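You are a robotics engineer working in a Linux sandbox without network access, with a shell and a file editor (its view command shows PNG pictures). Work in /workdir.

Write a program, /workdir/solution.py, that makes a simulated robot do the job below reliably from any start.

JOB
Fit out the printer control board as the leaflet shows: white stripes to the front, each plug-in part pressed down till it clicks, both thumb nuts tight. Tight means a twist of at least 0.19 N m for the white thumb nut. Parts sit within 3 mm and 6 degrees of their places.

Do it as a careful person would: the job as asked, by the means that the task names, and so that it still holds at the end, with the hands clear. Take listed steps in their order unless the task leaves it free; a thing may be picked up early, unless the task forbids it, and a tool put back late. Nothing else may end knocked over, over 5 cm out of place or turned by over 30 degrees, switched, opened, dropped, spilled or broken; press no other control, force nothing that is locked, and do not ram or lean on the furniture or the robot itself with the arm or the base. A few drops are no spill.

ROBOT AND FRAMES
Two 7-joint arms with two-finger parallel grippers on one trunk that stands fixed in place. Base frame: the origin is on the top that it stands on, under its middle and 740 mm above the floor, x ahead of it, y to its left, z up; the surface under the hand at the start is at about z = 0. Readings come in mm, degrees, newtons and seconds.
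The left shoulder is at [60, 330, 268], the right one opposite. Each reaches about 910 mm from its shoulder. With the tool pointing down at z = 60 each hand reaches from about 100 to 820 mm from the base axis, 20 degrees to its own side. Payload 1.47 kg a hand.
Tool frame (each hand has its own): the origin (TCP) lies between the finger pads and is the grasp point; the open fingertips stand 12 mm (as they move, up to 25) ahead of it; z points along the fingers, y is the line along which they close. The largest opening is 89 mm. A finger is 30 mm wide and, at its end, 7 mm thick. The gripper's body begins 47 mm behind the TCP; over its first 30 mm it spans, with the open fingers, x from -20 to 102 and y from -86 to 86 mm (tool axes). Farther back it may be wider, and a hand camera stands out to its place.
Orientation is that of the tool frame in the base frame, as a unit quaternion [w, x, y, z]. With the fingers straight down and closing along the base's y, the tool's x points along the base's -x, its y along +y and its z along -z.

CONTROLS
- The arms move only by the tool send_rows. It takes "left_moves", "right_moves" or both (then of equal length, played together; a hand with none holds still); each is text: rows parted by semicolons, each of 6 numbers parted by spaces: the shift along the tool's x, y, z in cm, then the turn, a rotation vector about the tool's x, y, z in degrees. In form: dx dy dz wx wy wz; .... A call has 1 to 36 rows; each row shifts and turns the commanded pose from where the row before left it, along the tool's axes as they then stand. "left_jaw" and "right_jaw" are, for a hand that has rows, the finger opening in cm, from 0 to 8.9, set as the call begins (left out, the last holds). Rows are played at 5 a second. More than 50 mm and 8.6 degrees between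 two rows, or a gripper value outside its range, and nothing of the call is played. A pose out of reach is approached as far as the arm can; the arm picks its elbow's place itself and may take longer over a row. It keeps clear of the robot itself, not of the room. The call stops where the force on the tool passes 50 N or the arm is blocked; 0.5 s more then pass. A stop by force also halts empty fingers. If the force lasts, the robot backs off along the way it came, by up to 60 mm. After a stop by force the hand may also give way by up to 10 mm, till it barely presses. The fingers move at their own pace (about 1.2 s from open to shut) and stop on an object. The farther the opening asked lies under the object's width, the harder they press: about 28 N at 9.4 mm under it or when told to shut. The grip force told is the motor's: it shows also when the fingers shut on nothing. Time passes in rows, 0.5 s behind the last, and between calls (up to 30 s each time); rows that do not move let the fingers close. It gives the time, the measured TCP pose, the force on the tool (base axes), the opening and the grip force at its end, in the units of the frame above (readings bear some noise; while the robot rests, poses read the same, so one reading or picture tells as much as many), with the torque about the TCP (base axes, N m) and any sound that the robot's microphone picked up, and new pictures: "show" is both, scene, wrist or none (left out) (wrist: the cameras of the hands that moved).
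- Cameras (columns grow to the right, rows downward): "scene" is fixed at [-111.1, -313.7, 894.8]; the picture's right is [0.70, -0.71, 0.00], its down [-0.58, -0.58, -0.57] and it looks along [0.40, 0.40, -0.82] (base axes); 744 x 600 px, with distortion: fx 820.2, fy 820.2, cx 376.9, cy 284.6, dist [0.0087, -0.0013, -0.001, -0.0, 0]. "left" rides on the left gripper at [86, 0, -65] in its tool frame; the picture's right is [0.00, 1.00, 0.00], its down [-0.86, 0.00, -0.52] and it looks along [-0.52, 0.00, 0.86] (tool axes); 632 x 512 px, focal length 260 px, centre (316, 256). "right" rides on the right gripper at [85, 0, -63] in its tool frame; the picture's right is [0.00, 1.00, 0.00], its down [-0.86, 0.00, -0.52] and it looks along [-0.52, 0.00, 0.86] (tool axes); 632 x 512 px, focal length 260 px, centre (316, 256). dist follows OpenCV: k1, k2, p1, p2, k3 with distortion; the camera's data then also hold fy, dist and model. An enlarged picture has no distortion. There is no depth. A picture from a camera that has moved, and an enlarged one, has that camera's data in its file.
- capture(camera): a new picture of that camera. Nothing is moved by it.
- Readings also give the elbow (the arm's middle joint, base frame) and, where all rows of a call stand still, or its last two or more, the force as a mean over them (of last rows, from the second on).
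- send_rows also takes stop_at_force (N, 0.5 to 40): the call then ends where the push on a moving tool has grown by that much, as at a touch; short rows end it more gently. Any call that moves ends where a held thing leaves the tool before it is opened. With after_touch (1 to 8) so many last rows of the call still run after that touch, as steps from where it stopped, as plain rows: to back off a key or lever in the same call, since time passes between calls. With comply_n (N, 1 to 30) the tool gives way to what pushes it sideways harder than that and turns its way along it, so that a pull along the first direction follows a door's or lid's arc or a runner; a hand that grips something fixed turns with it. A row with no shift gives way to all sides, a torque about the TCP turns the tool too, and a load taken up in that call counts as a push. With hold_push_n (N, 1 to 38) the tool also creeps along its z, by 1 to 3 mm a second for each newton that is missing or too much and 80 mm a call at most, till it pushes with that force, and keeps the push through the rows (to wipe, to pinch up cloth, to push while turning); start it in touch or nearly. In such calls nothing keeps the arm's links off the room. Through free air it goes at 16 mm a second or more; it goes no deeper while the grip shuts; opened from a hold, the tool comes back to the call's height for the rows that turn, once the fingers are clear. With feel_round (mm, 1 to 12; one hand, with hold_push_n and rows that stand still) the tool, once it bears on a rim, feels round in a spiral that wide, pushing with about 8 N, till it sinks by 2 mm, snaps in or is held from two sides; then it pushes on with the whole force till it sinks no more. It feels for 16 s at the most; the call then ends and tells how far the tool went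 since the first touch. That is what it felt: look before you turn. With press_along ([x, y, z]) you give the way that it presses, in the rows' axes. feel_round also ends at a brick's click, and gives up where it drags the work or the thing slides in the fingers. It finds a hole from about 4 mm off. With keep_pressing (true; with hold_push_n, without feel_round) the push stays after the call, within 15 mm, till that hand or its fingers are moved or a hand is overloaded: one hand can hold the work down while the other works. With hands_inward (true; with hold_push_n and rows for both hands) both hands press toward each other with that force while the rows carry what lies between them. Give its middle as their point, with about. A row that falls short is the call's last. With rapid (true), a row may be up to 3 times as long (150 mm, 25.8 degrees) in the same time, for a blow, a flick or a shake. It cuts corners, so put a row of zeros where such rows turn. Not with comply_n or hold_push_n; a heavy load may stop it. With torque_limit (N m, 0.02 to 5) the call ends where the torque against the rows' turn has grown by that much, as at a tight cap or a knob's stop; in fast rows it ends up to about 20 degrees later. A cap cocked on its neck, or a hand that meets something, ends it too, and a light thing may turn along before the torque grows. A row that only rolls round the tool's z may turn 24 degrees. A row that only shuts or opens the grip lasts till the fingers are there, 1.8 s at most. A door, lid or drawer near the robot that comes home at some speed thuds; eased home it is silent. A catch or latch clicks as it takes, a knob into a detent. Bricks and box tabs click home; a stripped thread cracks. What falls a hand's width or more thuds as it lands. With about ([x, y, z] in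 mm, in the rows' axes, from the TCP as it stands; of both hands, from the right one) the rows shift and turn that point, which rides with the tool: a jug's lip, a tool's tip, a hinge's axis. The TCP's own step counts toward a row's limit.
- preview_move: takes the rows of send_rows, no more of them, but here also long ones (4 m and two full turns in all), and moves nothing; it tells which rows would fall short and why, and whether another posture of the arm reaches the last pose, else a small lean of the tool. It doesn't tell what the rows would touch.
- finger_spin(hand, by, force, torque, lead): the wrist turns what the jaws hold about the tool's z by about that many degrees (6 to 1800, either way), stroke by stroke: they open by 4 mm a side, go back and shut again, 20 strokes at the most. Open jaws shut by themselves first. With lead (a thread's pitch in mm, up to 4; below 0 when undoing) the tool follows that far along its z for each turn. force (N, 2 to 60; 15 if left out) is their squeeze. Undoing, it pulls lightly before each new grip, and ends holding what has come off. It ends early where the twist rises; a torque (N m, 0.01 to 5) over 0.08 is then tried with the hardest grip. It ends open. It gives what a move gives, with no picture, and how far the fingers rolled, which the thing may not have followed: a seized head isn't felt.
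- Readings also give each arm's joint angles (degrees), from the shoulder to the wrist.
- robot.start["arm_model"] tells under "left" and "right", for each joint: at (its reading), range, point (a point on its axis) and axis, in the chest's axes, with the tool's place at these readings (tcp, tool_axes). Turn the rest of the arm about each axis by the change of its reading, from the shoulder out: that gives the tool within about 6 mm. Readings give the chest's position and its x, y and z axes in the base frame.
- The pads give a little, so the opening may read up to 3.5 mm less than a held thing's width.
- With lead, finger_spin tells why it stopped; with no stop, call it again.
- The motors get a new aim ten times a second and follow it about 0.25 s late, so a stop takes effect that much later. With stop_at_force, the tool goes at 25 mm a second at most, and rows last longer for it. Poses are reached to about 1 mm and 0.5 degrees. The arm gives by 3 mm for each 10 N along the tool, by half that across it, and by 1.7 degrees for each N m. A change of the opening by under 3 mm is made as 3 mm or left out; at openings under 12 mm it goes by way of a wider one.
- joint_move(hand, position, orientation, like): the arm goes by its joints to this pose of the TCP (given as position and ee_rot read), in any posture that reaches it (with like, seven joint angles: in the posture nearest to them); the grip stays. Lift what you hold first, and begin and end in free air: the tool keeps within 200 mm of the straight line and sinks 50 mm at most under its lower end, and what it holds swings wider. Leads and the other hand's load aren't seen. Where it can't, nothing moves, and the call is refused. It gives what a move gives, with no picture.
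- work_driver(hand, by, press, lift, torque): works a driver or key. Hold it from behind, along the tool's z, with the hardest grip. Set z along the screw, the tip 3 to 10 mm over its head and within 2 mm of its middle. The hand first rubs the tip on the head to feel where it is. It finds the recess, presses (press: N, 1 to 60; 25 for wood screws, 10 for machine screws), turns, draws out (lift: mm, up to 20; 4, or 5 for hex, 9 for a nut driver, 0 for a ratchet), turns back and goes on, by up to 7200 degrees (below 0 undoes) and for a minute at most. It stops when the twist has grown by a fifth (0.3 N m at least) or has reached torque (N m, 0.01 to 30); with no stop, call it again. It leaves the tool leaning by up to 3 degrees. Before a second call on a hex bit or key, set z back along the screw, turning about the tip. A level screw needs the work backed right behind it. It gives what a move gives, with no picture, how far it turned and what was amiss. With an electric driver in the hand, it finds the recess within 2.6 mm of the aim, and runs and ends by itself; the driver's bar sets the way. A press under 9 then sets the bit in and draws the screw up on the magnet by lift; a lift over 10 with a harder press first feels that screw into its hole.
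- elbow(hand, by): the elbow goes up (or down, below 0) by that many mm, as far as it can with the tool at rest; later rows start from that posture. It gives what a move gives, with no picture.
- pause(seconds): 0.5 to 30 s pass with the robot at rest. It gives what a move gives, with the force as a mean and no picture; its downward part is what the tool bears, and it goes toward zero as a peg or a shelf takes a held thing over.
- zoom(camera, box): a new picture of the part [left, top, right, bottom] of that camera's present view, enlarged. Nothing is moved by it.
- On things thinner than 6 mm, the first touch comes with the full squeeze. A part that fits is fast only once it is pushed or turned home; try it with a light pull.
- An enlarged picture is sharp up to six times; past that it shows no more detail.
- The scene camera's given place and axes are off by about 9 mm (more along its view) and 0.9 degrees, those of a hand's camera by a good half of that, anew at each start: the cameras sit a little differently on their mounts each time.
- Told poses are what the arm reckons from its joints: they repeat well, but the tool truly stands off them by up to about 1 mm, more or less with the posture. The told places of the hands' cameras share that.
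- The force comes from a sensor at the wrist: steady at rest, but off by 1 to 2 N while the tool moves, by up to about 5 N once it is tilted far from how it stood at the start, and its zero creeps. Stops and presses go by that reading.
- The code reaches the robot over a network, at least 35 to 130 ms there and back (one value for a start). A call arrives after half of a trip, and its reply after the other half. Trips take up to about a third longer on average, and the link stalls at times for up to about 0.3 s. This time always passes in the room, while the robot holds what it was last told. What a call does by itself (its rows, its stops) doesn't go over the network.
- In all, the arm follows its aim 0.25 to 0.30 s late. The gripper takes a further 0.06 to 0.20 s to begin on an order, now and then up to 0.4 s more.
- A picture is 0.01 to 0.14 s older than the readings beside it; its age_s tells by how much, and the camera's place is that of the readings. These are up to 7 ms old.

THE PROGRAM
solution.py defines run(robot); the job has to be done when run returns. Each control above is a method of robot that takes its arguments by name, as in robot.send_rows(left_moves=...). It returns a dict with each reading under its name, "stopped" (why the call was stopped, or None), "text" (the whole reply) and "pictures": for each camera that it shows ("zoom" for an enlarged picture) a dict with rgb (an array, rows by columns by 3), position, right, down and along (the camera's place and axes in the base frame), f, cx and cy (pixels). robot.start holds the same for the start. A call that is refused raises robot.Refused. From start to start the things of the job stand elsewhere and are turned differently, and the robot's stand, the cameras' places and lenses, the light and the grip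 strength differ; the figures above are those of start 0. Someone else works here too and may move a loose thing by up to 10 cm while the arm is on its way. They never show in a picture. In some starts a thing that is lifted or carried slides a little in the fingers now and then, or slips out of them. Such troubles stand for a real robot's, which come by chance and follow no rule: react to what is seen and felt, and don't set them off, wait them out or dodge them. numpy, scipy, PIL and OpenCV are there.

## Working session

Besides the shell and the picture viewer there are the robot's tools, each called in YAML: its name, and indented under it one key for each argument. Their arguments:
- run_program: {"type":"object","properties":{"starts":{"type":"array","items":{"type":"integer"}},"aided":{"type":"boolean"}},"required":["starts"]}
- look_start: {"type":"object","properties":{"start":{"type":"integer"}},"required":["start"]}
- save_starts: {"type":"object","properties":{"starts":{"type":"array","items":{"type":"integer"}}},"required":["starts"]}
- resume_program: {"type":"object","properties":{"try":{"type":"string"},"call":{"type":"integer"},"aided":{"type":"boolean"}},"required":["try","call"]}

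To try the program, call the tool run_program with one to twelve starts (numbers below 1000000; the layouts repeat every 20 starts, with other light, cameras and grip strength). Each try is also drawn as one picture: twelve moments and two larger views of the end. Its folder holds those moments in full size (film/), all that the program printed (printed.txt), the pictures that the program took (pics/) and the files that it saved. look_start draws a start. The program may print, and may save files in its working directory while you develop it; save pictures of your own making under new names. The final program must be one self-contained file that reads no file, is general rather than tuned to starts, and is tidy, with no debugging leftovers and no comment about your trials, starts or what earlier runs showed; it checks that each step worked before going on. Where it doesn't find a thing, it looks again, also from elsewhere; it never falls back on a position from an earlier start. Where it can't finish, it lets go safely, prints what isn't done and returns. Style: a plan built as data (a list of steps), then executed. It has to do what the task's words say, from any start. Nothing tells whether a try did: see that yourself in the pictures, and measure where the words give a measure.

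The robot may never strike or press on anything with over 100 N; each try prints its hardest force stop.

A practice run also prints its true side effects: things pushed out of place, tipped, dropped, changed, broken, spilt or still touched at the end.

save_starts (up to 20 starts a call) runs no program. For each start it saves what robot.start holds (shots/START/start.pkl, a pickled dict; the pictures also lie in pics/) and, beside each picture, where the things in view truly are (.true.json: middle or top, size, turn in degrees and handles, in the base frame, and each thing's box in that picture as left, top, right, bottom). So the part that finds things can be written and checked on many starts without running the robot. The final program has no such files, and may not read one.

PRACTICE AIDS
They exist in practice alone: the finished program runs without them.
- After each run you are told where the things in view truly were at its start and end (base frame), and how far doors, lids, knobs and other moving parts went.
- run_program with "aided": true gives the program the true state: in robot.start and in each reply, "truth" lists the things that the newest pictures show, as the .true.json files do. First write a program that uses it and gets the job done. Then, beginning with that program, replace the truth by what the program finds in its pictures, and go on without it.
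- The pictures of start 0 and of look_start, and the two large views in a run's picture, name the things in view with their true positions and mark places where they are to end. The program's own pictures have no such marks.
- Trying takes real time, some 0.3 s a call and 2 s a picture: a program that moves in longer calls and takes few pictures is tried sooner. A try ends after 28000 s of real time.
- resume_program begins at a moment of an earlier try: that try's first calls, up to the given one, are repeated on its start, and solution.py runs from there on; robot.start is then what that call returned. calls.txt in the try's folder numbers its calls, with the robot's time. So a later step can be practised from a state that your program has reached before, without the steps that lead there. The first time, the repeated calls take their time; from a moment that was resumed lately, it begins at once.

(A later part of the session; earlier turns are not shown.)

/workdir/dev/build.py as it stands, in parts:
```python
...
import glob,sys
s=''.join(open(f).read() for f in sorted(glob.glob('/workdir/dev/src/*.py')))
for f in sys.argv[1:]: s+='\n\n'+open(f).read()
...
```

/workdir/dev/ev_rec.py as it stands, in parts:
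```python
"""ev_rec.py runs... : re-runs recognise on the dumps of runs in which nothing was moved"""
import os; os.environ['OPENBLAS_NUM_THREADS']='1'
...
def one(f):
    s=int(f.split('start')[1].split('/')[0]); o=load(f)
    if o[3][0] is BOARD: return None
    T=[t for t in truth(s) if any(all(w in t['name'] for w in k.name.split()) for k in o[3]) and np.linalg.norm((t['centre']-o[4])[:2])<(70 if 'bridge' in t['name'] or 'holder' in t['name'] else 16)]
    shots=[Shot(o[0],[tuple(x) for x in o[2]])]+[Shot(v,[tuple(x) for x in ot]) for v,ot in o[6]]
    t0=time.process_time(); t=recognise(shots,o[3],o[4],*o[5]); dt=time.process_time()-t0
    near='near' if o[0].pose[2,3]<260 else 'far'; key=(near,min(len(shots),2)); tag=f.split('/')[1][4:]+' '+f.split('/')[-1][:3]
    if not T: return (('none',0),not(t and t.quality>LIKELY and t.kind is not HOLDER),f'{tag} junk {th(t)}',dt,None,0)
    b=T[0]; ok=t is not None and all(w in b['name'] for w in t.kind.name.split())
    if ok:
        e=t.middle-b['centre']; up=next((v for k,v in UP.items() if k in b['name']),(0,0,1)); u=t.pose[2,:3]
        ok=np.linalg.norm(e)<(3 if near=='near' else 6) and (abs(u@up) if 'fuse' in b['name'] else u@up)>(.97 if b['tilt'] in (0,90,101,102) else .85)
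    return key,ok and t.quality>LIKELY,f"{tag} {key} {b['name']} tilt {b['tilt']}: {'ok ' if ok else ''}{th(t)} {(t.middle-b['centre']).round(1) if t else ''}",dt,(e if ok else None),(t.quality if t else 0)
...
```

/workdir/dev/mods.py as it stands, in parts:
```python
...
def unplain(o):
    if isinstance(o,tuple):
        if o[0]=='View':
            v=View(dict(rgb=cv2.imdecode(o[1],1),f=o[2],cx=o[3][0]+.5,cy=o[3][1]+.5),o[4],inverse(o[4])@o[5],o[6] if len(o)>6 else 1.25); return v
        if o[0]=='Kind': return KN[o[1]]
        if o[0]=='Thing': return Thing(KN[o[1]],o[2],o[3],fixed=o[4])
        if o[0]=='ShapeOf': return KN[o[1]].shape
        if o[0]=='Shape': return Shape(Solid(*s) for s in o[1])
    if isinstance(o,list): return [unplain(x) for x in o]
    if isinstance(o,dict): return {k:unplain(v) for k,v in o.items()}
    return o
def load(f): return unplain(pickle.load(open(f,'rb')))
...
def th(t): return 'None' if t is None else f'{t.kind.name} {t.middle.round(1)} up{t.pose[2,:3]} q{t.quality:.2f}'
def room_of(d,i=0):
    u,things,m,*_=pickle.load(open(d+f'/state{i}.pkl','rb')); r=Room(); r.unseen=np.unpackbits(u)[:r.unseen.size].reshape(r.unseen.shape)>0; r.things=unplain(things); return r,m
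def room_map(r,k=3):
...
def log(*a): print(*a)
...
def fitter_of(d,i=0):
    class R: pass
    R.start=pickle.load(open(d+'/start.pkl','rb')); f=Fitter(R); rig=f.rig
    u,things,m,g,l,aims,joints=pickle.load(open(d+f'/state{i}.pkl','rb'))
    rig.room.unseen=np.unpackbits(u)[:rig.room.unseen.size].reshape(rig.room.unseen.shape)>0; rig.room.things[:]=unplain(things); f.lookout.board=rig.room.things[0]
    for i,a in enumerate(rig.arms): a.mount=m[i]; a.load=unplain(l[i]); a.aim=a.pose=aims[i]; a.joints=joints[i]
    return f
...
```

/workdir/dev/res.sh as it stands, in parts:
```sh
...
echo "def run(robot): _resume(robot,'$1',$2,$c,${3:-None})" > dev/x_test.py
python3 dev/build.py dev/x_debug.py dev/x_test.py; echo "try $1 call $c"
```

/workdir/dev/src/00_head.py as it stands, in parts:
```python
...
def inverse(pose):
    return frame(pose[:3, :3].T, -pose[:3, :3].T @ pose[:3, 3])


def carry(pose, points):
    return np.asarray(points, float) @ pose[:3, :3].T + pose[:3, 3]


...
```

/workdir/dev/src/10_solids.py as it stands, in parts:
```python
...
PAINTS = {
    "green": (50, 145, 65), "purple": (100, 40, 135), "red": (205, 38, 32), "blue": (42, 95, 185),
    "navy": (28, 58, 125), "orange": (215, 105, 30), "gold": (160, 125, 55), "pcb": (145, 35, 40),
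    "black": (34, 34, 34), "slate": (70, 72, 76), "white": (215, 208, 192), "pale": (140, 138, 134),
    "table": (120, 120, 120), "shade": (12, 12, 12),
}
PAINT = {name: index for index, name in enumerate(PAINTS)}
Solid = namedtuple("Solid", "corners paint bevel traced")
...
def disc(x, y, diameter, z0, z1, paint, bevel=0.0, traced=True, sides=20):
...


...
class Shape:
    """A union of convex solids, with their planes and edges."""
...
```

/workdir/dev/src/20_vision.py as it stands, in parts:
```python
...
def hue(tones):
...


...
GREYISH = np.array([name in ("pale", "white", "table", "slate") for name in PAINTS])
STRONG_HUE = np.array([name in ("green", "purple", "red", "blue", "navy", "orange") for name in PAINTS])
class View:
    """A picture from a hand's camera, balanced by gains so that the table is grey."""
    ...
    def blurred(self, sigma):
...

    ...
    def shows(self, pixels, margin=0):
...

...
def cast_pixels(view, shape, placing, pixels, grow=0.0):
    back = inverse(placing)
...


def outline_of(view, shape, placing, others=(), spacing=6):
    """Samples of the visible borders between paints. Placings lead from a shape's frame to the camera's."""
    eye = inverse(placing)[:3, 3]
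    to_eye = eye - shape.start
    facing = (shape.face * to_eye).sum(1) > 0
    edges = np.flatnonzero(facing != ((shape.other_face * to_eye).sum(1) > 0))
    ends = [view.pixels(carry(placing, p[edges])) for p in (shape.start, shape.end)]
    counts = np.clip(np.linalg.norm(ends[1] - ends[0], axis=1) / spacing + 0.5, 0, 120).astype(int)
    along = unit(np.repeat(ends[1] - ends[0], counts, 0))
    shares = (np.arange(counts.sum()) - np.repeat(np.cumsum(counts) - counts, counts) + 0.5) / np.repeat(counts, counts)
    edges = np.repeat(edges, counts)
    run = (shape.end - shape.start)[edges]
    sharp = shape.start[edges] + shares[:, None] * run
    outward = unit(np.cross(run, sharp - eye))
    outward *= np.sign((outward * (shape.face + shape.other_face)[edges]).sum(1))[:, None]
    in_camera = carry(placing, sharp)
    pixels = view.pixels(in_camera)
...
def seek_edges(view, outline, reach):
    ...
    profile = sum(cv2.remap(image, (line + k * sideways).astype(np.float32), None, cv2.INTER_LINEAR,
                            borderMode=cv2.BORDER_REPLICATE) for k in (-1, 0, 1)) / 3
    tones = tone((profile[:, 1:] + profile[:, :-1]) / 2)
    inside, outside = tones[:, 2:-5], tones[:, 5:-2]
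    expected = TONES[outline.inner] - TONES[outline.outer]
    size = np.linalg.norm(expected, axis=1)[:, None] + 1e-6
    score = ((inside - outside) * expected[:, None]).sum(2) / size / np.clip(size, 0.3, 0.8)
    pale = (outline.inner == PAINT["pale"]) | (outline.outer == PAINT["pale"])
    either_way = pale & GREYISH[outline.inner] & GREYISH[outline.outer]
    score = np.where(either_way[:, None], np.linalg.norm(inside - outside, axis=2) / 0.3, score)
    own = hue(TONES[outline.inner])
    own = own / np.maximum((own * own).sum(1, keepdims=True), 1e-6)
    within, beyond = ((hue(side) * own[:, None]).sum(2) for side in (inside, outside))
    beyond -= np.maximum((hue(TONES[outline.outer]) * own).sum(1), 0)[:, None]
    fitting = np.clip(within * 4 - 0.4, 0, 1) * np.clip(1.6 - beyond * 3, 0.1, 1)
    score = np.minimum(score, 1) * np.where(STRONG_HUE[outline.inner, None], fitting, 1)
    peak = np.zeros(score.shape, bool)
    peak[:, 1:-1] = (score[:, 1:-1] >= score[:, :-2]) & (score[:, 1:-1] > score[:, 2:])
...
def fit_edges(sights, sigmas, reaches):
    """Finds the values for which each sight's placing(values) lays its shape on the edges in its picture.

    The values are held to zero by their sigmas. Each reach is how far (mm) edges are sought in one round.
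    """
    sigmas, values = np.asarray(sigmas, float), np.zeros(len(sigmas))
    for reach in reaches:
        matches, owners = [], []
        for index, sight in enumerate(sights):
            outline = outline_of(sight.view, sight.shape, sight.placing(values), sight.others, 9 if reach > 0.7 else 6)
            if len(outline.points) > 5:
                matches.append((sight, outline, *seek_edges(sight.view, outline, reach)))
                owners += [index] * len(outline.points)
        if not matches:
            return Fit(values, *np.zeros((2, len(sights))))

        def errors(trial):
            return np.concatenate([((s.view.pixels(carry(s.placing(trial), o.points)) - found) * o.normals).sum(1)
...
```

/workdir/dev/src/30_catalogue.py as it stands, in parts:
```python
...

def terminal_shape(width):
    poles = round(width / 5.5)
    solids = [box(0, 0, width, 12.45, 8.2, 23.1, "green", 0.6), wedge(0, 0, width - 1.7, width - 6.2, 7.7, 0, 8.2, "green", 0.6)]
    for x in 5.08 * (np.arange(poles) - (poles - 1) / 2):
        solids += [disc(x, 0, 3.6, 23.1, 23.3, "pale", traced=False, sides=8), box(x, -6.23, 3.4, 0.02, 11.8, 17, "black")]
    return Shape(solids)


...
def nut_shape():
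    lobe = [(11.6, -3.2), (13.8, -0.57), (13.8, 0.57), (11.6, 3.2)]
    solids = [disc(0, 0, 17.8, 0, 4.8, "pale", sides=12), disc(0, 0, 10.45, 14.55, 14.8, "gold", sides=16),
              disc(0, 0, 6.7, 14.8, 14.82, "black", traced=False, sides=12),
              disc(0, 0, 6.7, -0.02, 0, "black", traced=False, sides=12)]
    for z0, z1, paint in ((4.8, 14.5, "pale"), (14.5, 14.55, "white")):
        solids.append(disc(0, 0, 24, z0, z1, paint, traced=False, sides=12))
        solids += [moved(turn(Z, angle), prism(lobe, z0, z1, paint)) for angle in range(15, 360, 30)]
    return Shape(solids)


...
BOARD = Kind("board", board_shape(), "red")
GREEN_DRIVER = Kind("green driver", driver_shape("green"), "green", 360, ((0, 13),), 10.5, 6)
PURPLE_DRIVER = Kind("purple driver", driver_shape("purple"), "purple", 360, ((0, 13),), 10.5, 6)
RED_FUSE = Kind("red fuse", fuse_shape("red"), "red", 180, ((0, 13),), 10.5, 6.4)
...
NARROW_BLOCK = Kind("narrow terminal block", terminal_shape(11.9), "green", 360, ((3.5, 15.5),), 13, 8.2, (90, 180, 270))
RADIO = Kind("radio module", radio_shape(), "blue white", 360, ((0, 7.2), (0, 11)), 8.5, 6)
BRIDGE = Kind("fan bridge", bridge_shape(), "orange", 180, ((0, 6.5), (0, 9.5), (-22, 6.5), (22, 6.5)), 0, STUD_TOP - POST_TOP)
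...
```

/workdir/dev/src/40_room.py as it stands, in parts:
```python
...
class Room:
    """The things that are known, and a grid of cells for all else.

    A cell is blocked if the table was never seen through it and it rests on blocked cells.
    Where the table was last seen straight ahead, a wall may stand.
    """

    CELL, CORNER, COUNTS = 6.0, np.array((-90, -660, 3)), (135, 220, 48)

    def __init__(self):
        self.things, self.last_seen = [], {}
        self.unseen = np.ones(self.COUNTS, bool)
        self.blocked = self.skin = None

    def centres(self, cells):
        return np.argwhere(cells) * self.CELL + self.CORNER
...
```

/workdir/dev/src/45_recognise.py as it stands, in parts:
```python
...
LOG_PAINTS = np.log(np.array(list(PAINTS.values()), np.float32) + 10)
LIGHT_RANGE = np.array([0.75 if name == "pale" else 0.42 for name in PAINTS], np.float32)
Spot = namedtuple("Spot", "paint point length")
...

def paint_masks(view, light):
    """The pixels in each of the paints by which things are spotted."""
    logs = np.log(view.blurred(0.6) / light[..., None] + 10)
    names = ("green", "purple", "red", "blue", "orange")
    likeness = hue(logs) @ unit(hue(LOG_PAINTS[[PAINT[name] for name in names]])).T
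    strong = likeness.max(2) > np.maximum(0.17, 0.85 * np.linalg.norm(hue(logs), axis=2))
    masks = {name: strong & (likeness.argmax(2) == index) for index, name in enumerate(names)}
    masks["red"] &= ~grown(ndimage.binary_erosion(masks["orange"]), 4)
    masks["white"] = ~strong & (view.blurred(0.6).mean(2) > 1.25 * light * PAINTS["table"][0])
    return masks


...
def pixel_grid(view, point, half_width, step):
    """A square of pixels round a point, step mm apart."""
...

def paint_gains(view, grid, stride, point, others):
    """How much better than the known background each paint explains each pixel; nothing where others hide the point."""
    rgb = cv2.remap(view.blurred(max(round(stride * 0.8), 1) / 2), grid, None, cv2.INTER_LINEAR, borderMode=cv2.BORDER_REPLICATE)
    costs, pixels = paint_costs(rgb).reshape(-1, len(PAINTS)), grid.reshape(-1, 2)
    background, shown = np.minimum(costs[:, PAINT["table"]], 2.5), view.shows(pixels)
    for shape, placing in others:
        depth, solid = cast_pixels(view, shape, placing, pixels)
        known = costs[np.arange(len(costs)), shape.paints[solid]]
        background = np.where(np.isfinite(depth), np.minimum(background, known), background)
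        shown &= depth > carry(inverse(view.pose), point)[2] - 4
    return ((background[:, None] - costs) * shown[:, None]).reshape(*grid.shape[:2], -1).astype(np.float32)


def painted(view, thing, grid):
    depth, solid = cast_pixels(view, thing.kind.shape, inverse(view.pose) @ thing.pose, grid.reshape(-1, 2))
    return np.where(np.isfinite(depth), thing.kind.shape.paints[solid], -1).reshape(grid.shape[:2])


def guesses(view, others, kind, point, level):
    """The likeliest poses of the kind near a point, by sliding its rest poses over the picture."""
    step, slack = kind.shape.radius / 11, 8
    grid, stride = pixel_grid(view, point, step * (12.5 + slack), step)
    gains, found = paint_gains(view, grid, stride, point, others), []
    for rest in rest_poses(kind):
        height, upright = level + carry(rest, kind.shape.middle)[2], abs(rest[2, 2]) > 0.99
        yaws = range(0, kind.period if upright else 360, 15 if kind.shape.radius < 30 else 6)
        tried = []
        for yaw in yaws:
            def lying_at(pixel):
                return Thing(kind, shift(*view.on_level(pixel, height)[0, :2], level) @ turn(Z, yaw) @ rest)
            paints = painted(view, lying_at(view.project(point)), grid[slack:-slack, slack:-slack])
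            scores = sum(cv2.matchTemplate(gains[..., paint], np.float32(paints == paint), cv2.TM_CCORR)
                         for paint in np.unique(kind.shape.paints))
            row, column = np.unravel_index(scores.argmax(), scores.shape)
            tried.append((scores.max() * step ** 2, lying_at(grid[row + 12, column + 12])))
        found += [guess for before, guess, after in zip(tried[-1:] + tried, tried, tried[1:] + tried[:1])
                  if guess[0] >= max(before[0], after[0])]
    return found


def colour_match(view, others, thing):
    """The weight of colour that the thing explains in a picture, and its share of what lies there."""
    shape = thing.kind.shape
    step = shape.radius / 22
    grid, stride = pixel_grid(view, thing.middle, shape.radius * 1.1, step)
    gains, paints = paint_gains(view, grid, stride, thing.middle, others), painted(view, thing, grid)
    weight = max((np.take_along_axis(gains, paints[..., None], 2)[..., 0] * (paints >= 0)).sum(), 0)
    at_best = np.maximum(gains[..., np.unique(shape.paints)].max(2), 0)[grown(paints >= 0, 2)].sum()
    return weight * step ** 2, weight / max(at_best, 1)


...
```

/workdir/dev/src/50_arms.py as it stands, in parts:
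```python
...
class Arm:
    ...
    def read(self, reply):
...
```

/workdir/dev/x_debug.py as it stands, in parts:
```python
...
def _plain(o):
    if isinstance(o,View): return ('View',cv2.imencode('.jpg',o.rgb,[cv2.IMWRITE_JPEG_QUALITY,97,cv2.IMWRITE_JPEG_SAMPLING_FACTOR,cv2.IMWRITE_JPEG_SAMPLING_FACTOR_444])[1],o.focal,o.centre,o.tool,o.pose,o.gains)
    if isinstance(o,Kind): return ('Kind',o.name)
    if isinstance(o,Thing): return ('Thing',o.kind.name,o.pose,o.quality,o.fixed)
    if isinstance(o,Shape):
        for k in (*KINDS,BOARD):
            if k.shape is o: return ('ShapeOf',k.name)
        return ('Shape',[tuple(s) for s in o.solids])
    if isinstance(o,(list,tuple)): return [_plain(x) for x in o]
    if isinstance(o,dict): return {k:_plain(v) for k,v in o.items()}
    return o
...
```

View /workdir/view/a.png

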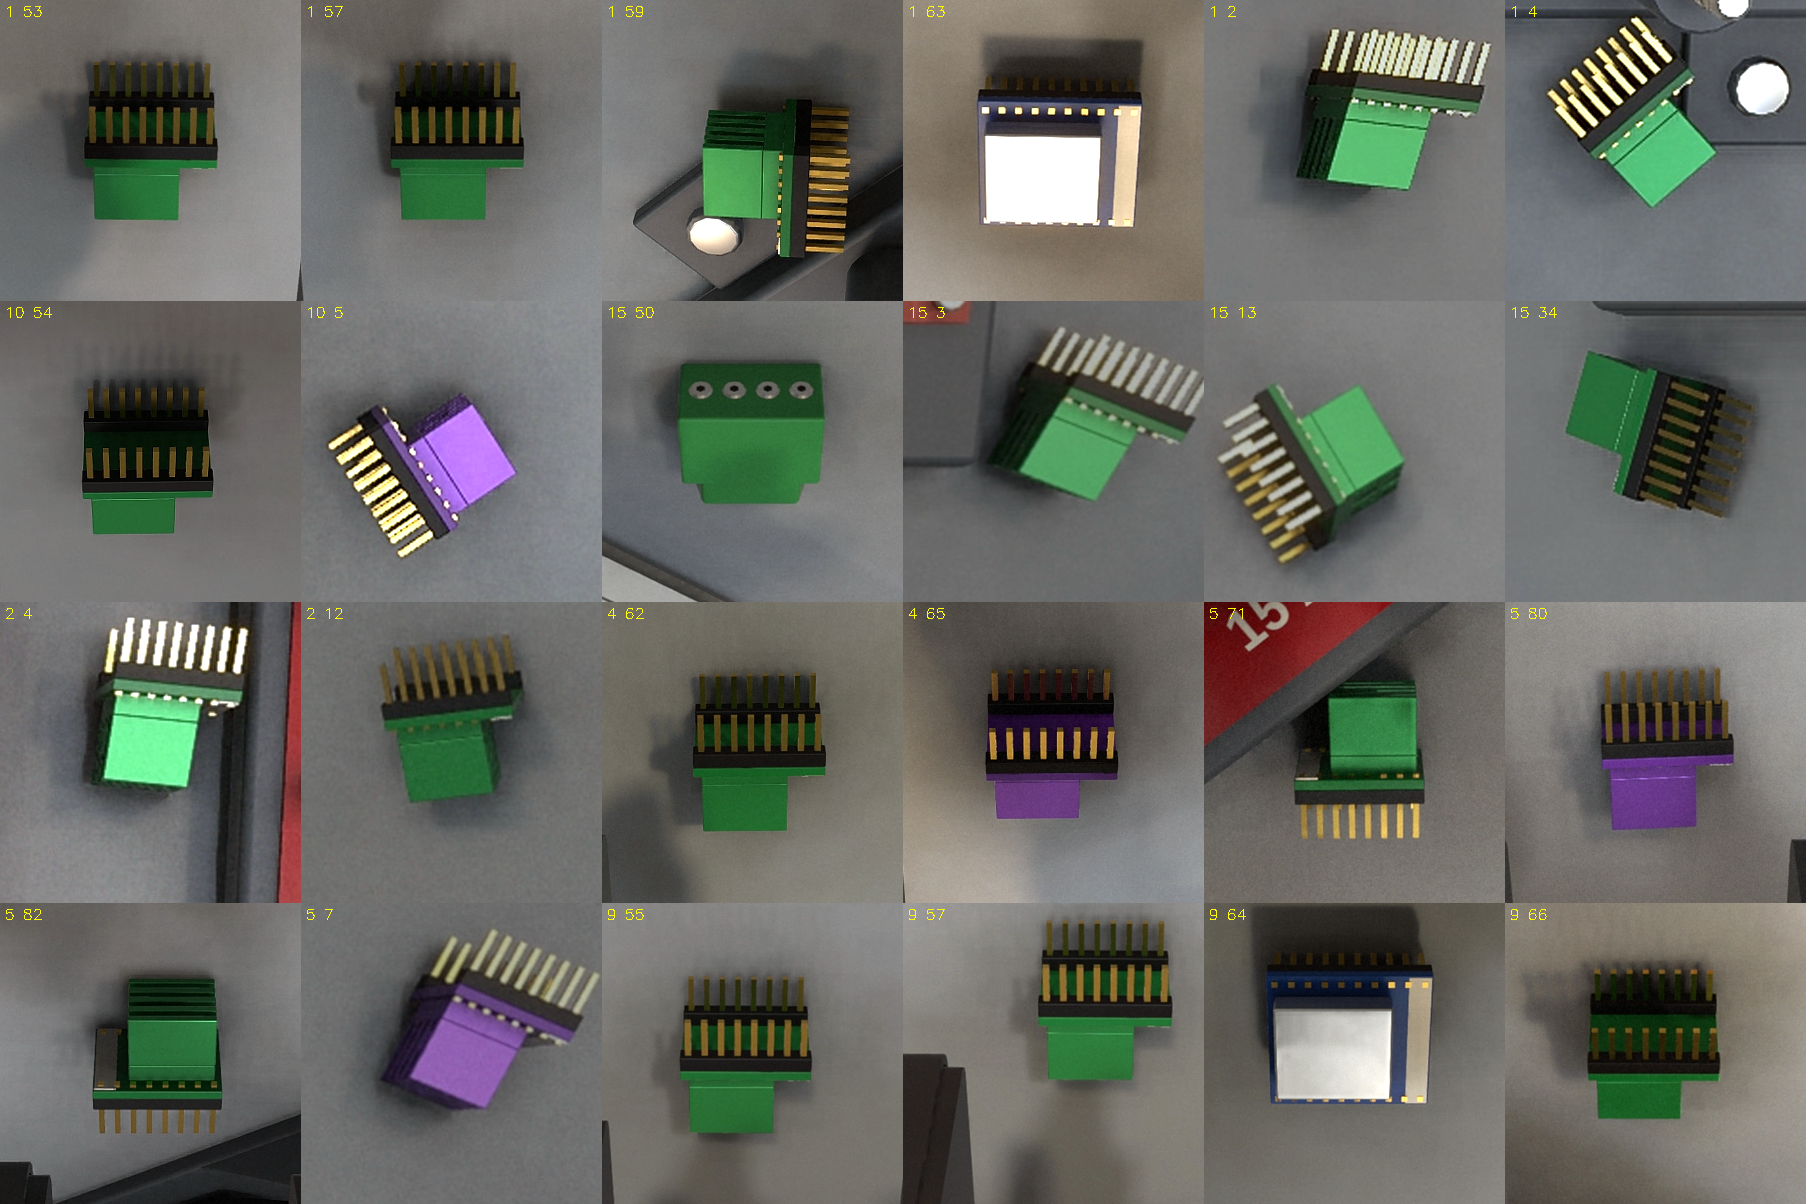

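```bash
cd /workdir && python3 - <<'E'
def sub(f,a,b,n=1):
    p='/workdir/dev/'+f; s=open(p).read(); assert s.count(a)>=1,(f,a); open(p,'w').write(s.replace(a,b,n))
p='dev/src/45_recognise.py'; s=open(p).read()
a=s.index('LIGHT_RANGE'); b=s.index('def paint_masks')
s=s[:a]+'''SHINY = np.array([name in ("pale", "white", "gold") for name in PAINTS])
Spot = namedtuple("Spot", "paint point length")
Shot = namedtuple("Shot", "view others")


def paint_costs(rgb):
    """How badly each paint explains each colour, allowing for shade and glare."""
    logs = np.log(rgb + 10)

    def costs(paint_logs, shade_slack):
        own, seen = hue(paint_logs), hue(logs)
        size, along = (own * own).sum(1), seen @ own.T
        strength = np.clip(along / np.maximum(size, 1e-6), 0.45, 1.4)
        off_hue = (seen * seen).sum(-1, keepdims=True) - 2 * strength * along + strength ** 2 * size
        brighter = logs.mean(-1, keepdims=True) - paint_logs.mean(1)
        off_light = np.maximum((brighter - 0.3) / 0.2 * ~SHINY, (-brighter - 0.45) / shade_slack).clip(0)
        return off_hue / (0.12 + 0.2 * np.sqrt(size)) ** 2 + off_light ** 2

    plain = costs(LOG_PAINTS, np.where(GREYISH, 0.3, 0.8))
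    in_glare = np.where(STRONG_HUE, costs(np.log(np.exp(LOG_PAINTS) + 70), 0.2) + 0.2, np.inf)
    in_glare[..., PAINT["gold"]] = plain[..., PAINT["white"]] + 0.5
    return np.minimum(plain, in_glare)


def table_light(view, table):
    """For each pixel, the colour of the table round it, as a multiple of its usual grey."""
    light, table = view.blurred(0.6) / PAINTS["table"], table[..., None] * np.ones(3)
    sums = [cv2.blur(np.float32(layer), (51, 51)) + 0.002 for layer in (light * table, table)]
    return sums[0] / sums[1]


'''+s[b:]
s=s.replace('''    logs = np.log(view.blurred(0.6) / light[..., None] + 10)
''','''    logs = np.log(view.blurred(0.6) / light + 10)
''').replace('''(view.blurred(0.6).mean(2) > 1.25 * light * PAINTS["table"][0])''','''(logs.mean(2) > LOG_PAINTS[PAINT["table"], 0] + 0.2)''')
a=s.index('def paint_gains'); b=s.index('def painted')
s=s[:a]+'''def paint_gains(view, grid, stride, point, others, paints):
    """How much better than the known background each paint explains each pixel; nothing where others hide the point.

    A paint earns a part of that where another of the thing's paints would fit, or where nothing known does.
    """
    rgb = cv2.remap(view.blurred(max(round(stride * 0.5), 1) / 2), grid, None, cv2.INTER_LINEAR, borderMode=cv2.BORDER_REPLICATE)
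    costs, pixels = paint_costs(rgb).reshape(-1, len(PAINTS)), grid.reshape(-1, 2)
    background, shown = np.minimum(costs[:, PAINT["table"]], 3), view.shows(pixels)
    for shape, placing in others:
        depth, solid = cast_pixels(view, shape, placing, pixels)
        known = costs[np.arange(len(costs)), shape.paints[solid]]
        background = np.where(np.isfinite(depth), np.minimum(background, known), background)
        shown &= depth > carry(inverse(view.pose), point)[2] - 4
    costs = np.minimum(costs, np.minimum(costs[:, np.unique(paints)].min(1, keepdims=True) + 1.3, 2.4))
    return ((background[:, None] - costs) * shown[:, None]).reshape(*grid.shape[:2], -1).astype(np.float32)


'''+s[b:]
s=s.replace('''    grid, stride = pixel_grid(view, point, step * (12.5 + slack), step)
    gains, found = paint_gains(view, grid, stride, point, others), []
''','''    grid, stride = pixel_grid(view, point, step * (12.5 + slack), step / 3)
    gains = ndimage.uniform_filter(paint_gains(view, grid, stride, point, others, kind.shape.paints), (3, 3, 1))
    grid, gains, found = grid[1::3, 1::3], gains[1::3, 1::3], []
''')
s=s.replace('''    step = shape.radius / 22
''','''    step = shape.radius / 32
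''').replace('paint_gains(view, grid, stride, thing.middle, others), painted','paint_gains(view, grid, stride, thing.middle, others, shape.paints), painted')
s=s.replace('''    return np.where(np.isfinite(depth), thing.kind.shape.paints[solid], -1).reshape(grid.shape[:2])''','''    return np.where(np.isfinite(depth), thing.kind.shape.paints[solid], -1).reshape(grid.shape[:2])''')
open(p,'w').write(s)
# edges: pins only in the fine rounds, and they count less
sub('src/20_vision.py','''    either_way = pale & GREYISH[outline.inner] & GREYISH[outline.outer]
''','''    either_way = pale & GREYISH[outline.inner] & GREYISH[outline.outer] | (outline.inner == PAINT["gold"])
''')
sub('src/20_vision.py','def outline_of(view, shape, placing, others=(), spacing=6):\n    """Samples of the visible borders between paints. Placings lead from a shape\'s frame to the camera\'s."""',
'def outline_of(view, shape, placing, others=(), fine=True):\n    """Samples of the visible borders between paints; of pins, few or none. Placings lead from a shape\'s frame to the camera\'s."""')
sub('src/20_vision.py','''    counts = np.clip(np.linalg.norm(ends[1] - ends[0], axis=1) / spacing + 0.5, 0, 120).astype(int)
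''','''    density = np.where(shape.paints[shape.owner[edges]] == PAINT["gold"], 0.05 * fine, 0.11 + 0.055 * fine)
    counts = np.clip(np.linalg.norm(ends[1] - ends[0], axis=1) * density + 0.5, 0, 120).astype(int)
''')
sub('src/20_vision.py','sight.others, 9 if reach > 0.7 else 6)','sight.others, reach < 1)')
sub('src/30_catalogue.py','"green", 360, ((0, 13),), 10.5, 6)','"green", 360, ((0, 13),), 10.5, 6, (180,))')
sub('src/30_catalogue.py','"purple", 360, ((0, 13),), 10.5, 6)','"purple", 360, ((0, 13),), 10.5, 6, (180,))')
sub('src/30_catalogue.py','((0, 7.2), (0, 11)), 8.5, 6)','((0, 7.2), (0, 11)), 8.5, 6, (180,))')
sub('src/30_catalogue.py','disc(0, 0, 10.45, 14.55, 14.8, "gold", sides=16)','disc(0, 0, 10.45, 14.55, 14.8, "brass", sides=16)')
sub('src/10_solids.py','"gold": (160, 125, 55), "pcb": (145, 35, 40),\n    "black"','"gold": (160, 125, 55), "brass": (160, 125, 55),\n    "pcb": (145, 35, 40), "black"')
sub('src/10_solids.py','"pale": (140, 138, 134),\n    "table"','\n    "pale": (140, 138, 134), "table"')
sub('src/10_solids.py','(215, 208, 192), \n','(215, 208, 192),\n')
sub('src/45_recognise.py','("pale", "white", "gold")','("pale", "white", "gold", "brass")')
sub('src/40_room.py','CELL, CORNER, COUNTS = 6.0, np.array((-90, -660, 3)), (135, 220, 48)','CELL, CORNER, COUNTS = 6.0, np.array((-30, -660, 3)), (125, 220, 48)')
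# dev side
sub('mods.py',"if o[0]=='Shape': return Shape(Solid(*s) for s in o[1])","""if o[0]=='Shape':
            sol=[Solid(*s) for s in o[1]]
            if len(o)<3: sol=[s._replace(paint=s.paint+(s.paint>=7)) for s in sol]
            return Shape(sol)""")
sub('x_debug.py',"return ('Shape',[tuple(s) for s in o.solids])","return ('Shape',[tuple(s) for s in o.solids],2)")
sub('mods.py',"r.unseen=np.unpackbits(u)[:r.unseen.size].reshape(r.unseen.shape)>0;","r.unseen=unpack(u);")
sub('mods.py',"rig.room.unseen=np.unpackbits(u)[:rig.room.unseen.size].reshape(rig.room.unseen.shape)>0;","rig.room.unseen=unpack(u);")
sub('mods.py',"def room_of(","def unpack(u): return (np.unpackbits(u).reshape(-1,220,48)>0)[-125:].copy()\ndef room_of(")
sub('x_debug.py',"np.unpackbits(u)[:rig.room.unseen.size].reshape(rig.room.unseen.shape)>0","(np.unpackbits(u).reshape(-1,220,48)>0)[-125:].copy()")
sub('ev_rec.py',"<(70 if","<(110 if")
sub('ev_rec.py',"    t0=time.process_time();","""    for sh in shots:
        v=sh.view
        if np.ndim(v.gains)==0:
            g,_=pixel_grid(v,o[4],26,2); c=cv2.remap(v.blurred(1),g,None,cv2.INTER_LINEAR).reshape(-1,3); l=np.log(c+10); m=(np.linalg.norm(hue(l),axis=1)<.3)&(c.mean(1)>75)&(c.mean(1)<170)
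            if m.mean()>.25: c=np.median(c[m],axis=0); v.gains=np.float32(v.gains*c.mean()/c); View.blurred.cache_clear()
    t0=time.process_time();""")
sub('ev_rec.py',"    shots=[Shot","    if not T and hash(f)%3: return None\n    shots=[Shot")
sub('ev_rec.py',"(3 if near=='near' else 6)","(4 if near=='near' else 8)")
E
export PYTHONHASHSEED=1; time python3 dev/ev_rec.py 020 -v | cut -c1-150 | sed 's/ motor//; s/ terminal//g'
```

```text
('far', 1) 178 / 195 t 0.87 rms [1.24 1.6  0.4 ] q [0.46 0.64 0.79]
('far', 2) 37 / 40 t 1.38 rms [1.24 1.38 0.84] q [0.48 0.53 0.7 ]
('near', 1) 26 / 27 t 1.09 rms [0.92 0.71 0.36] q [0.53 0.75 0.84]
('near', 2) 63 / 64 t 1.4 rms [0.75 0.59 0.39] q [0.55 0.67 0.83]
('none', 0) 88 / 94 t 0.61 rms  q [0. 0. 0.]
  start1 020 junk red fuse [531.8 77.7 9.5] up[-0. -0. 1.] q0.53
  start1 061 ('near', 1) green driver tilt 86: green driver [375.1 199.4 11.4] up[-0.14 -0.99 0.06] q0.70 [1.1 1.4 2.4]
  start10 004 ('far', 1) purple driver tilt 101: purple driver [295.6 165.7 11.3] up[ 0.24 0.95 -0.18] q0.75 [-1.4 1.7 4.3]
  start15 008 junk red fuse [457. 66.1 4.4] up[0.15 0.98 0.15] q0.45
  start15 037 ('far', 1) white plug holder tilt 0: None 
  start2 004 ('far', 1) green driver tilt 101: ok green driver [373.7 -40.6 7.3] up[ 0.98 0. -0.2 ] q0.43 [0.7 0.4 0.3]
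  start2 040 ('far', 1) white plug holder tilt 0: None 
  start2 043 ('far', 2) green driver tilt 101: green driver [377.1 -41.7 9.1] up[-0.97 -0.19 -0.18] q0.31 [ 4.1 -0.7 2.1]
  start4 046 ('far', 1) orange fan bridge tilt 0: fan bridge [604.1 -10.6 7.4] up[-0. -0. -1.] q0.01 [177.1 3.4 -0.6]
  start5 002 ('far', 1) narrow block tilt 90: wide block [420.3 -39.1 11. ] up[ 1. -0. -0.] q0.54 [1.3 2.9 5. ]
  start5 037 ('far', 2) narrow block tilt 90: ok narrow block [419.5 -42.3 7. ] up[ 0.99 -0.11 0.11] q0.41 [ 0.5 -0.3 1. ]
  start5 038 ('far', 1) narrow block tilt 90: narrow block [420.3 -43.1 6. ] up[-1. 0. 0.] q0.81 [ 1.3 -1.1 -0. ]
  start5 054 ('far', 1) orange fan bridge tilt 0: fan bridge [591.8 -30.3 7.4] up[-0. -0. -1.] q0.02 [116.8 -27.3 -0.6]
  start6 008 junk red fuse [429.4 3.8 9.5] up[0. 0. 1.] q0.70
  start6 037 ('far', 1) orange fan bridge tilt 0: ok fan bridge [443. 7.3 7.4] up[ 0. -0. 1.] q0.44 [ 4. 3.3 -0.6]
  start6 038 ('far', 1) orange fan bridge tilt 0: ok fan bridge [443.2 7.3 7.4] up[ 0. -0. 1.] q0.41 [ 4.2 3.3 -0.6]
  start6 048 ('far', 1) orange fan bridge tilt 0: fan bridge [439.8 0.9 7.4] up[-0. -0. -1.] q0.80 [ 0.8 -3.1 -0.6]
  start6 049 ('far', 1) orange fan bridge tilt 0: fan bridge [439.8 1.4 8.2] up[-0.02 0. -1. ] q0.75 [ 0.8 -2.6 0.2]
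  start6 064 junk red fuse [451.5 16.6 2.6] up[0. 1. 0.] q0.64
  start6 065 junk red fuse [ 552.5 -161.1 5.5] up[0.25 0.95 0.22] q0.46
  start8 009 ('far', 1) orange fan bridge tilt 0: fan bridge [382.2 -23.7 10.4] up[ 0.02 -0.05 1. ] q0.53 [-6.8 8.3 2.4]
  start8 010 ('far', 1) orange fan bridge tilt 0: fan bridge [336. 56.7 7.4] up[-0. 0. -1.] q0.04 [-53. 88.7 -0.6]
  start8 030 ('far', 1) orange fan bridge tilt 0: fan bridge [317.7 32.8 7.4] up[ 0. -0. 1.] q0.07 [-71.3 64.8 -0.6]
  start8 032 ('far', 2) orange fan bridge tilt 0: fan bridge [388.5 -24.3 10.3] up[ 0.03 -0.01 1. ] q0.39 [-0.5 7.7 2.3]
  start8 053 junk red fuse [ 579.2 -183.5 9.5] up[-0. 0. 1.] q0.72
  start9 033 ('far', 1) white plug holder tilt 0: None 
  start9 036 ('far', 1) white plug holder tilt 0: plug holder [ 289.7 -166.5 5.3] up[ 0. -0. 1.] q0.59 [-0.3 53.5 0.3]
  start9 053 ('near', 2) narrow block tilt 90: narrow block [491.6 -55.5 6.2] up[ 0. 1. -0.] q0.62 [-0.4 1.5 0.2]
real	3m26.290s
user	6m41.407s
sys	0m5.249s
```

```bash
cd /workdir && ls && wc -l dev/src/*.py dev/*.py && cat dev/src/00_head.py dev/src/10_solids.py
```

```text
dev
pics
runs
shots
solution.py
start0
view
   110 dev/src/00_head.py
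    96 dev/src/10_solids.py
   181 dev/src/20_vision.py
   160 dev/src/30_catalogue.py
   135 dev/src/40_room.py
   205 dev/src/45_recognise.py
   322 dev/src/50_arms.py
   266 dev/src/60_lookout.py
    79 dev/src/70_grips.py
   188 dev/src/75_hands.py
   162 dev/src/80_fitting.py
    36 dev/src/90_plan.py
    46 dev/ba0.py
     5 dev/build.py
    13 dev/chk_survey.py
    34 dev/ev_rec.py
    32 dev/fit_board.py
    48 dev/fit_parts.py
    20 dev/fit_parts2.py
    25 dev/kin0.py
    52 dev/lib0.py
    94 dev/mods.py
    13 dev/mont.py
     9 dev/raw.py
    21 dev/show.py
    20 dev/t1.py
     7 dev/t2.py
    11 dev/t3.py
    18 dev/t4.py
    13 dev/t5.py
    13 dev/t6.py
     9 dev/tab.py
    68 dev/x_debug.py
    19 dev/x_survey.py
     1 dev/x_test.py
  2531 total
"""Fits out the printer control board in the order of its leaflet.

Lengths are in mm, angles in degrees, and poses are 4 x 4 matrices. The board and its parts have x to the
right, y to the back and z up, with a part's origin at the middle of its lowest face.
"""
import functools
import itertools
import re
from collections import namedtuple
from dataclasses import dataclass, field

import cv2
import numpy as np
from scipy import ndimage
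from scipy.sparse.csgraph import dijkstra
from scipy.spatial import ConvexHull, cKDTree
from scipy.spatial.transform import Rotation

HANDS = ("left", "right")
X, Y, Z = np.eye(3)


class Trouble(Exception):
    """A step did not work."""


# ---------------------------------------------------------------- poses

def unit(v):
    v = np.asarray(v, float)
    return v / np.maximum(np.linalg.norm(v, axis=-1, keepdims=True), 1e-12)


def frame(axes=np.eye(3), origin=(0, 0, 0)):
    pose = np.eye(4)
    pose[:3, :3], pose[:3, 3] = axes, origin
    return pose


def square_frame(axes, origin):
    """A frame from its three axes, given with rounding errors."""
    return frame(Rotation.from_matrix(np.transpose(axes)).as_matrix(), origin)


def shift(*by):
    return frame(origin=np.ravel(by))


def twist(v):
    """A shift v[:3] and a rotation vector v[3:]."""
    return frame(cv2.Rodrigues(np.radians(np.asarray(v[3:], float)))[0], v[:3])


def turn(axis, angle):
    return twist(np.r_[0, 0, 0, unit(axis) * angle])


def inverse(pose):
    return frame(pose[:3, :3].T, -pose[:3, :3].T @ pose[:3, 3])


def carry(pose, points):
    return np.asarray(points, float) @ pose[:3, :3].T + pose[:3, 3]


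def about(point, move):
    """The same move, with its turn about a point."""
    return shift(point) @ move @ shift(-np.asarray(point, float))


def difference(a, b):
    """The twist that leads from a to b, in a's axes."""
    step = inverse(a) @ b
    return np.r_[step[:3, 3], Rotation.from_matrix(step[:3, :3]).as_rotvec(degrees=True)]


def apart(a, b):
    step = difference(a, b)
    return np.linalg.norm(step[:3]), np.linalg.norm(step[3:])


def between(a, b, count):
    """Evenly spaced poses on the straight way from a to b, with b as the last."""
    step = difference(a, b)
    return [a @ twist(step * (i + 1) / count) for i in range(count)]


def heading(v):
    return np.degrees(np.arctan2(v[1], v[0]))


def angle_between(a, b):
    return np.degrees(np.arccos(np.clip(unit(a) @ unit(b), -1, 1)))


def aligning(a, b):
    """The shortest turn that takes direction a to direction b."""
    axis = np.cross(a, b)
    if np.linalg.norm(axis) < 1e-9:
        axis = np.cross(a, Y if abs(unit(a)[1]) < 0.9 else X)
    return turn(axis, angle_between(a, b))


def tool_frame(along, camera_side, origin=(0, 0, 0)):
    along, side = unit(along), unit(camera_side)
    return frame(np.c_[side, np.cross(along, side), along], origin)


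DOWN = tool_frame(-Z, -X)


# ---------------------------------------------------------------- shapes

# "pale" stands for steel and for the sides of white things, which may show darker or brighter than the table.
PAINTS = {
    "green": (50, 145, 65), "purple": (100, 40, 135), "red": (205, 38, 32), "blue": (42, 95, 185),
    "navy": (28, 58, 125), "orange": (215, 105, 30), "gold": (160, 125, 55), "brass": (160, 125, 55),
    "pcb": (145, 35, 40), "black": (34, 34, 34), "slate": (70, 72, 76), "white": (215, 208, 192),
    "pale": (140, 138, 134), "table": (120, 120, 120), "shade": (12, 12, 12),
}
PAINT = {name: index for index, name in enumerate(PAINTS)}

Solid = namedtuple("Solid", "corners paint bevel traced")


def prism(outline, z0, z1, paint, bevel=0.0, traced=True):
    """A convex prism on an anticlockwise outline. The edges of a traced solid are sought in pictures."""
    outline = np.asarray(outline, float)
    rings = [np.c_[outline, np.full(len(outline), z)] for z in (z0, z1)]
    return Solid(np.concatenate(rings), PAINT[paint], bevel, traced)


def box(x, y, width, depth, z0, z1, paint, bevel=0.0, traced=True):
    outline = np.array([(-1, -1), (1, -1), (1, 1), (-1, 1)]) * (width / 2, depth / 2) + (x, y)
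    return prism(outline, z0, z1, paint, bevel, traced)


def disc(x, y, diameter, z0, z1, paint, bevel=0.0, traced=True, sides=20):
    angles = np.arange(sides) * 2 * np.pi / sides
    return prism(np.c_[np.cos(angles), np.sin(angles)] * diameter / 2 + (x, y), z0, z1, paint, bevel, traced)


def wedge(x, y, front, back, depth, z0, z1, paint, bevel=0.0, traced=True):
    outline = np.array([(-front, -depth), (front, -depth), (back, depth), (-back, depth)]) / 2 + (x, y)
    return prism(outline, z0, z1, paint, bevel, traced)


def rounded(width, depth, radius, steps=4):
    angles = np.linspace(0, np.pi / 2, steps)
    arc = np.c_[np.cos(angles), np.sin(angles)] * radius + (width / 2 - radius, depth / 2 - radius)
    half = np.r_[arc, arc[::-1] * (-1, 1)]
    return np.r_[half, -half]


def moved(pose, solid, **changes):
    return solid._replace(corners=carry(pose, solid.corners), **changes)


class Shape:
    """A union of convex solids, with their planes and edges."""

    def __init__(self, solids):
        self.solids = list(solids)
        self.corners = np.concatenate([s.corners for s in self.solids])
        self.low, self.high = self.corners.min(0), self.corners.max(0)
        self.middle = (self.low + self.high) / 2
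        self.radius = np.linalg.norm(self.corners - self.middle, axis=1).max()
        self.paints = np.array([s.paint for s in self.solids])
        planes, edges, self.first_planes = [], [], []
        for index, solid in enumerate(self.solids):
            foot, top = np.split(solid.corners, 2)
            count, up = len(foot), unit(top[0] - foot[0])
            sides = unit(np.cross(np.roll(foot, -1, 0) - foot, up))
            ups = np.tile(up, (count, 1))
            self.first_planes.append(sum(map(len, planes)))
            planes.append(np.c_[np.r_[sides, [up, -up]], np.r_[(sides * foot).sum(1), up @ top[0], -up @ foot[0]]])
            for group in ((foot, np.roll(foot, -1, 0), sides, -ups), (top, np.roll(top, -1, 0), sides, ups),
                          (foot, top, sides, np.roll(sides, 1, 0))):
                edges.append(np.c_[np.hstack(group), np.tile((index, solid.bevel, solid.traced), (count, 1))])
        self.planes, edges = np.concatenate(planes), np.concatenate(edges)
        edges = edges[edges[:, 14] > 0]
        self.start, self.end, self.face, self.other_face = np.split(edges[:, :12], 4, axis=1)
        self.owner, self.bevel = edges[:, 12].astype(int), edges[:, 13]

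    def cast(self, eye, rays, grow=0.0):
        """The depth at which each ray enters the shape (inf: never), and the solid it enters."""
        slope = (self.planes[:, :3] @ rays.T).astype(np.float32)
        slope[np.abs(slope) < 1e-9] = 1e-9
        depth = (self.planes[:, 3] + grow - self.planes[:, :3] @ eye).astype(np.float32)[:, None] / slope
        entry = np.maximum.reduceat(np.where(slope < 0, depth, -np.inf), self.first_planes)
        leave = np.minimum.reduceat(np.where(slope > 0, depth, np.inf), self.first_planes)
        entry[(entry >= leave) | (entry <= 0)] = np.inf
        return entry.min(0), entry.argmin(0)

    def distance(self, points):
        """A lower bound on the distance of each point from the shape; below zero inside."""
        batches = np.array_split(points, len(points) // 2000 + 1)
        return np.concatenate([np.maximum.reduceat(self.planes[:, :3] @ batch.T - self.planes[:, 3:], self.first_planes).min(0)
                               for batch in batches])

    def edge_points(self, edges, shares, outward):
        """Points on edges, set on the bevel where its surface faces outward."""
        a, b = self.face[edges], self.other_face[edges]
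        sharp = self.start[edges] + shares[:, None] * (self.end - self.start)[edges]
        return sharp + self.bevel[edges, None] * (outward - (a + b) / (1 + (a * b).sum(1))[:, None])
```

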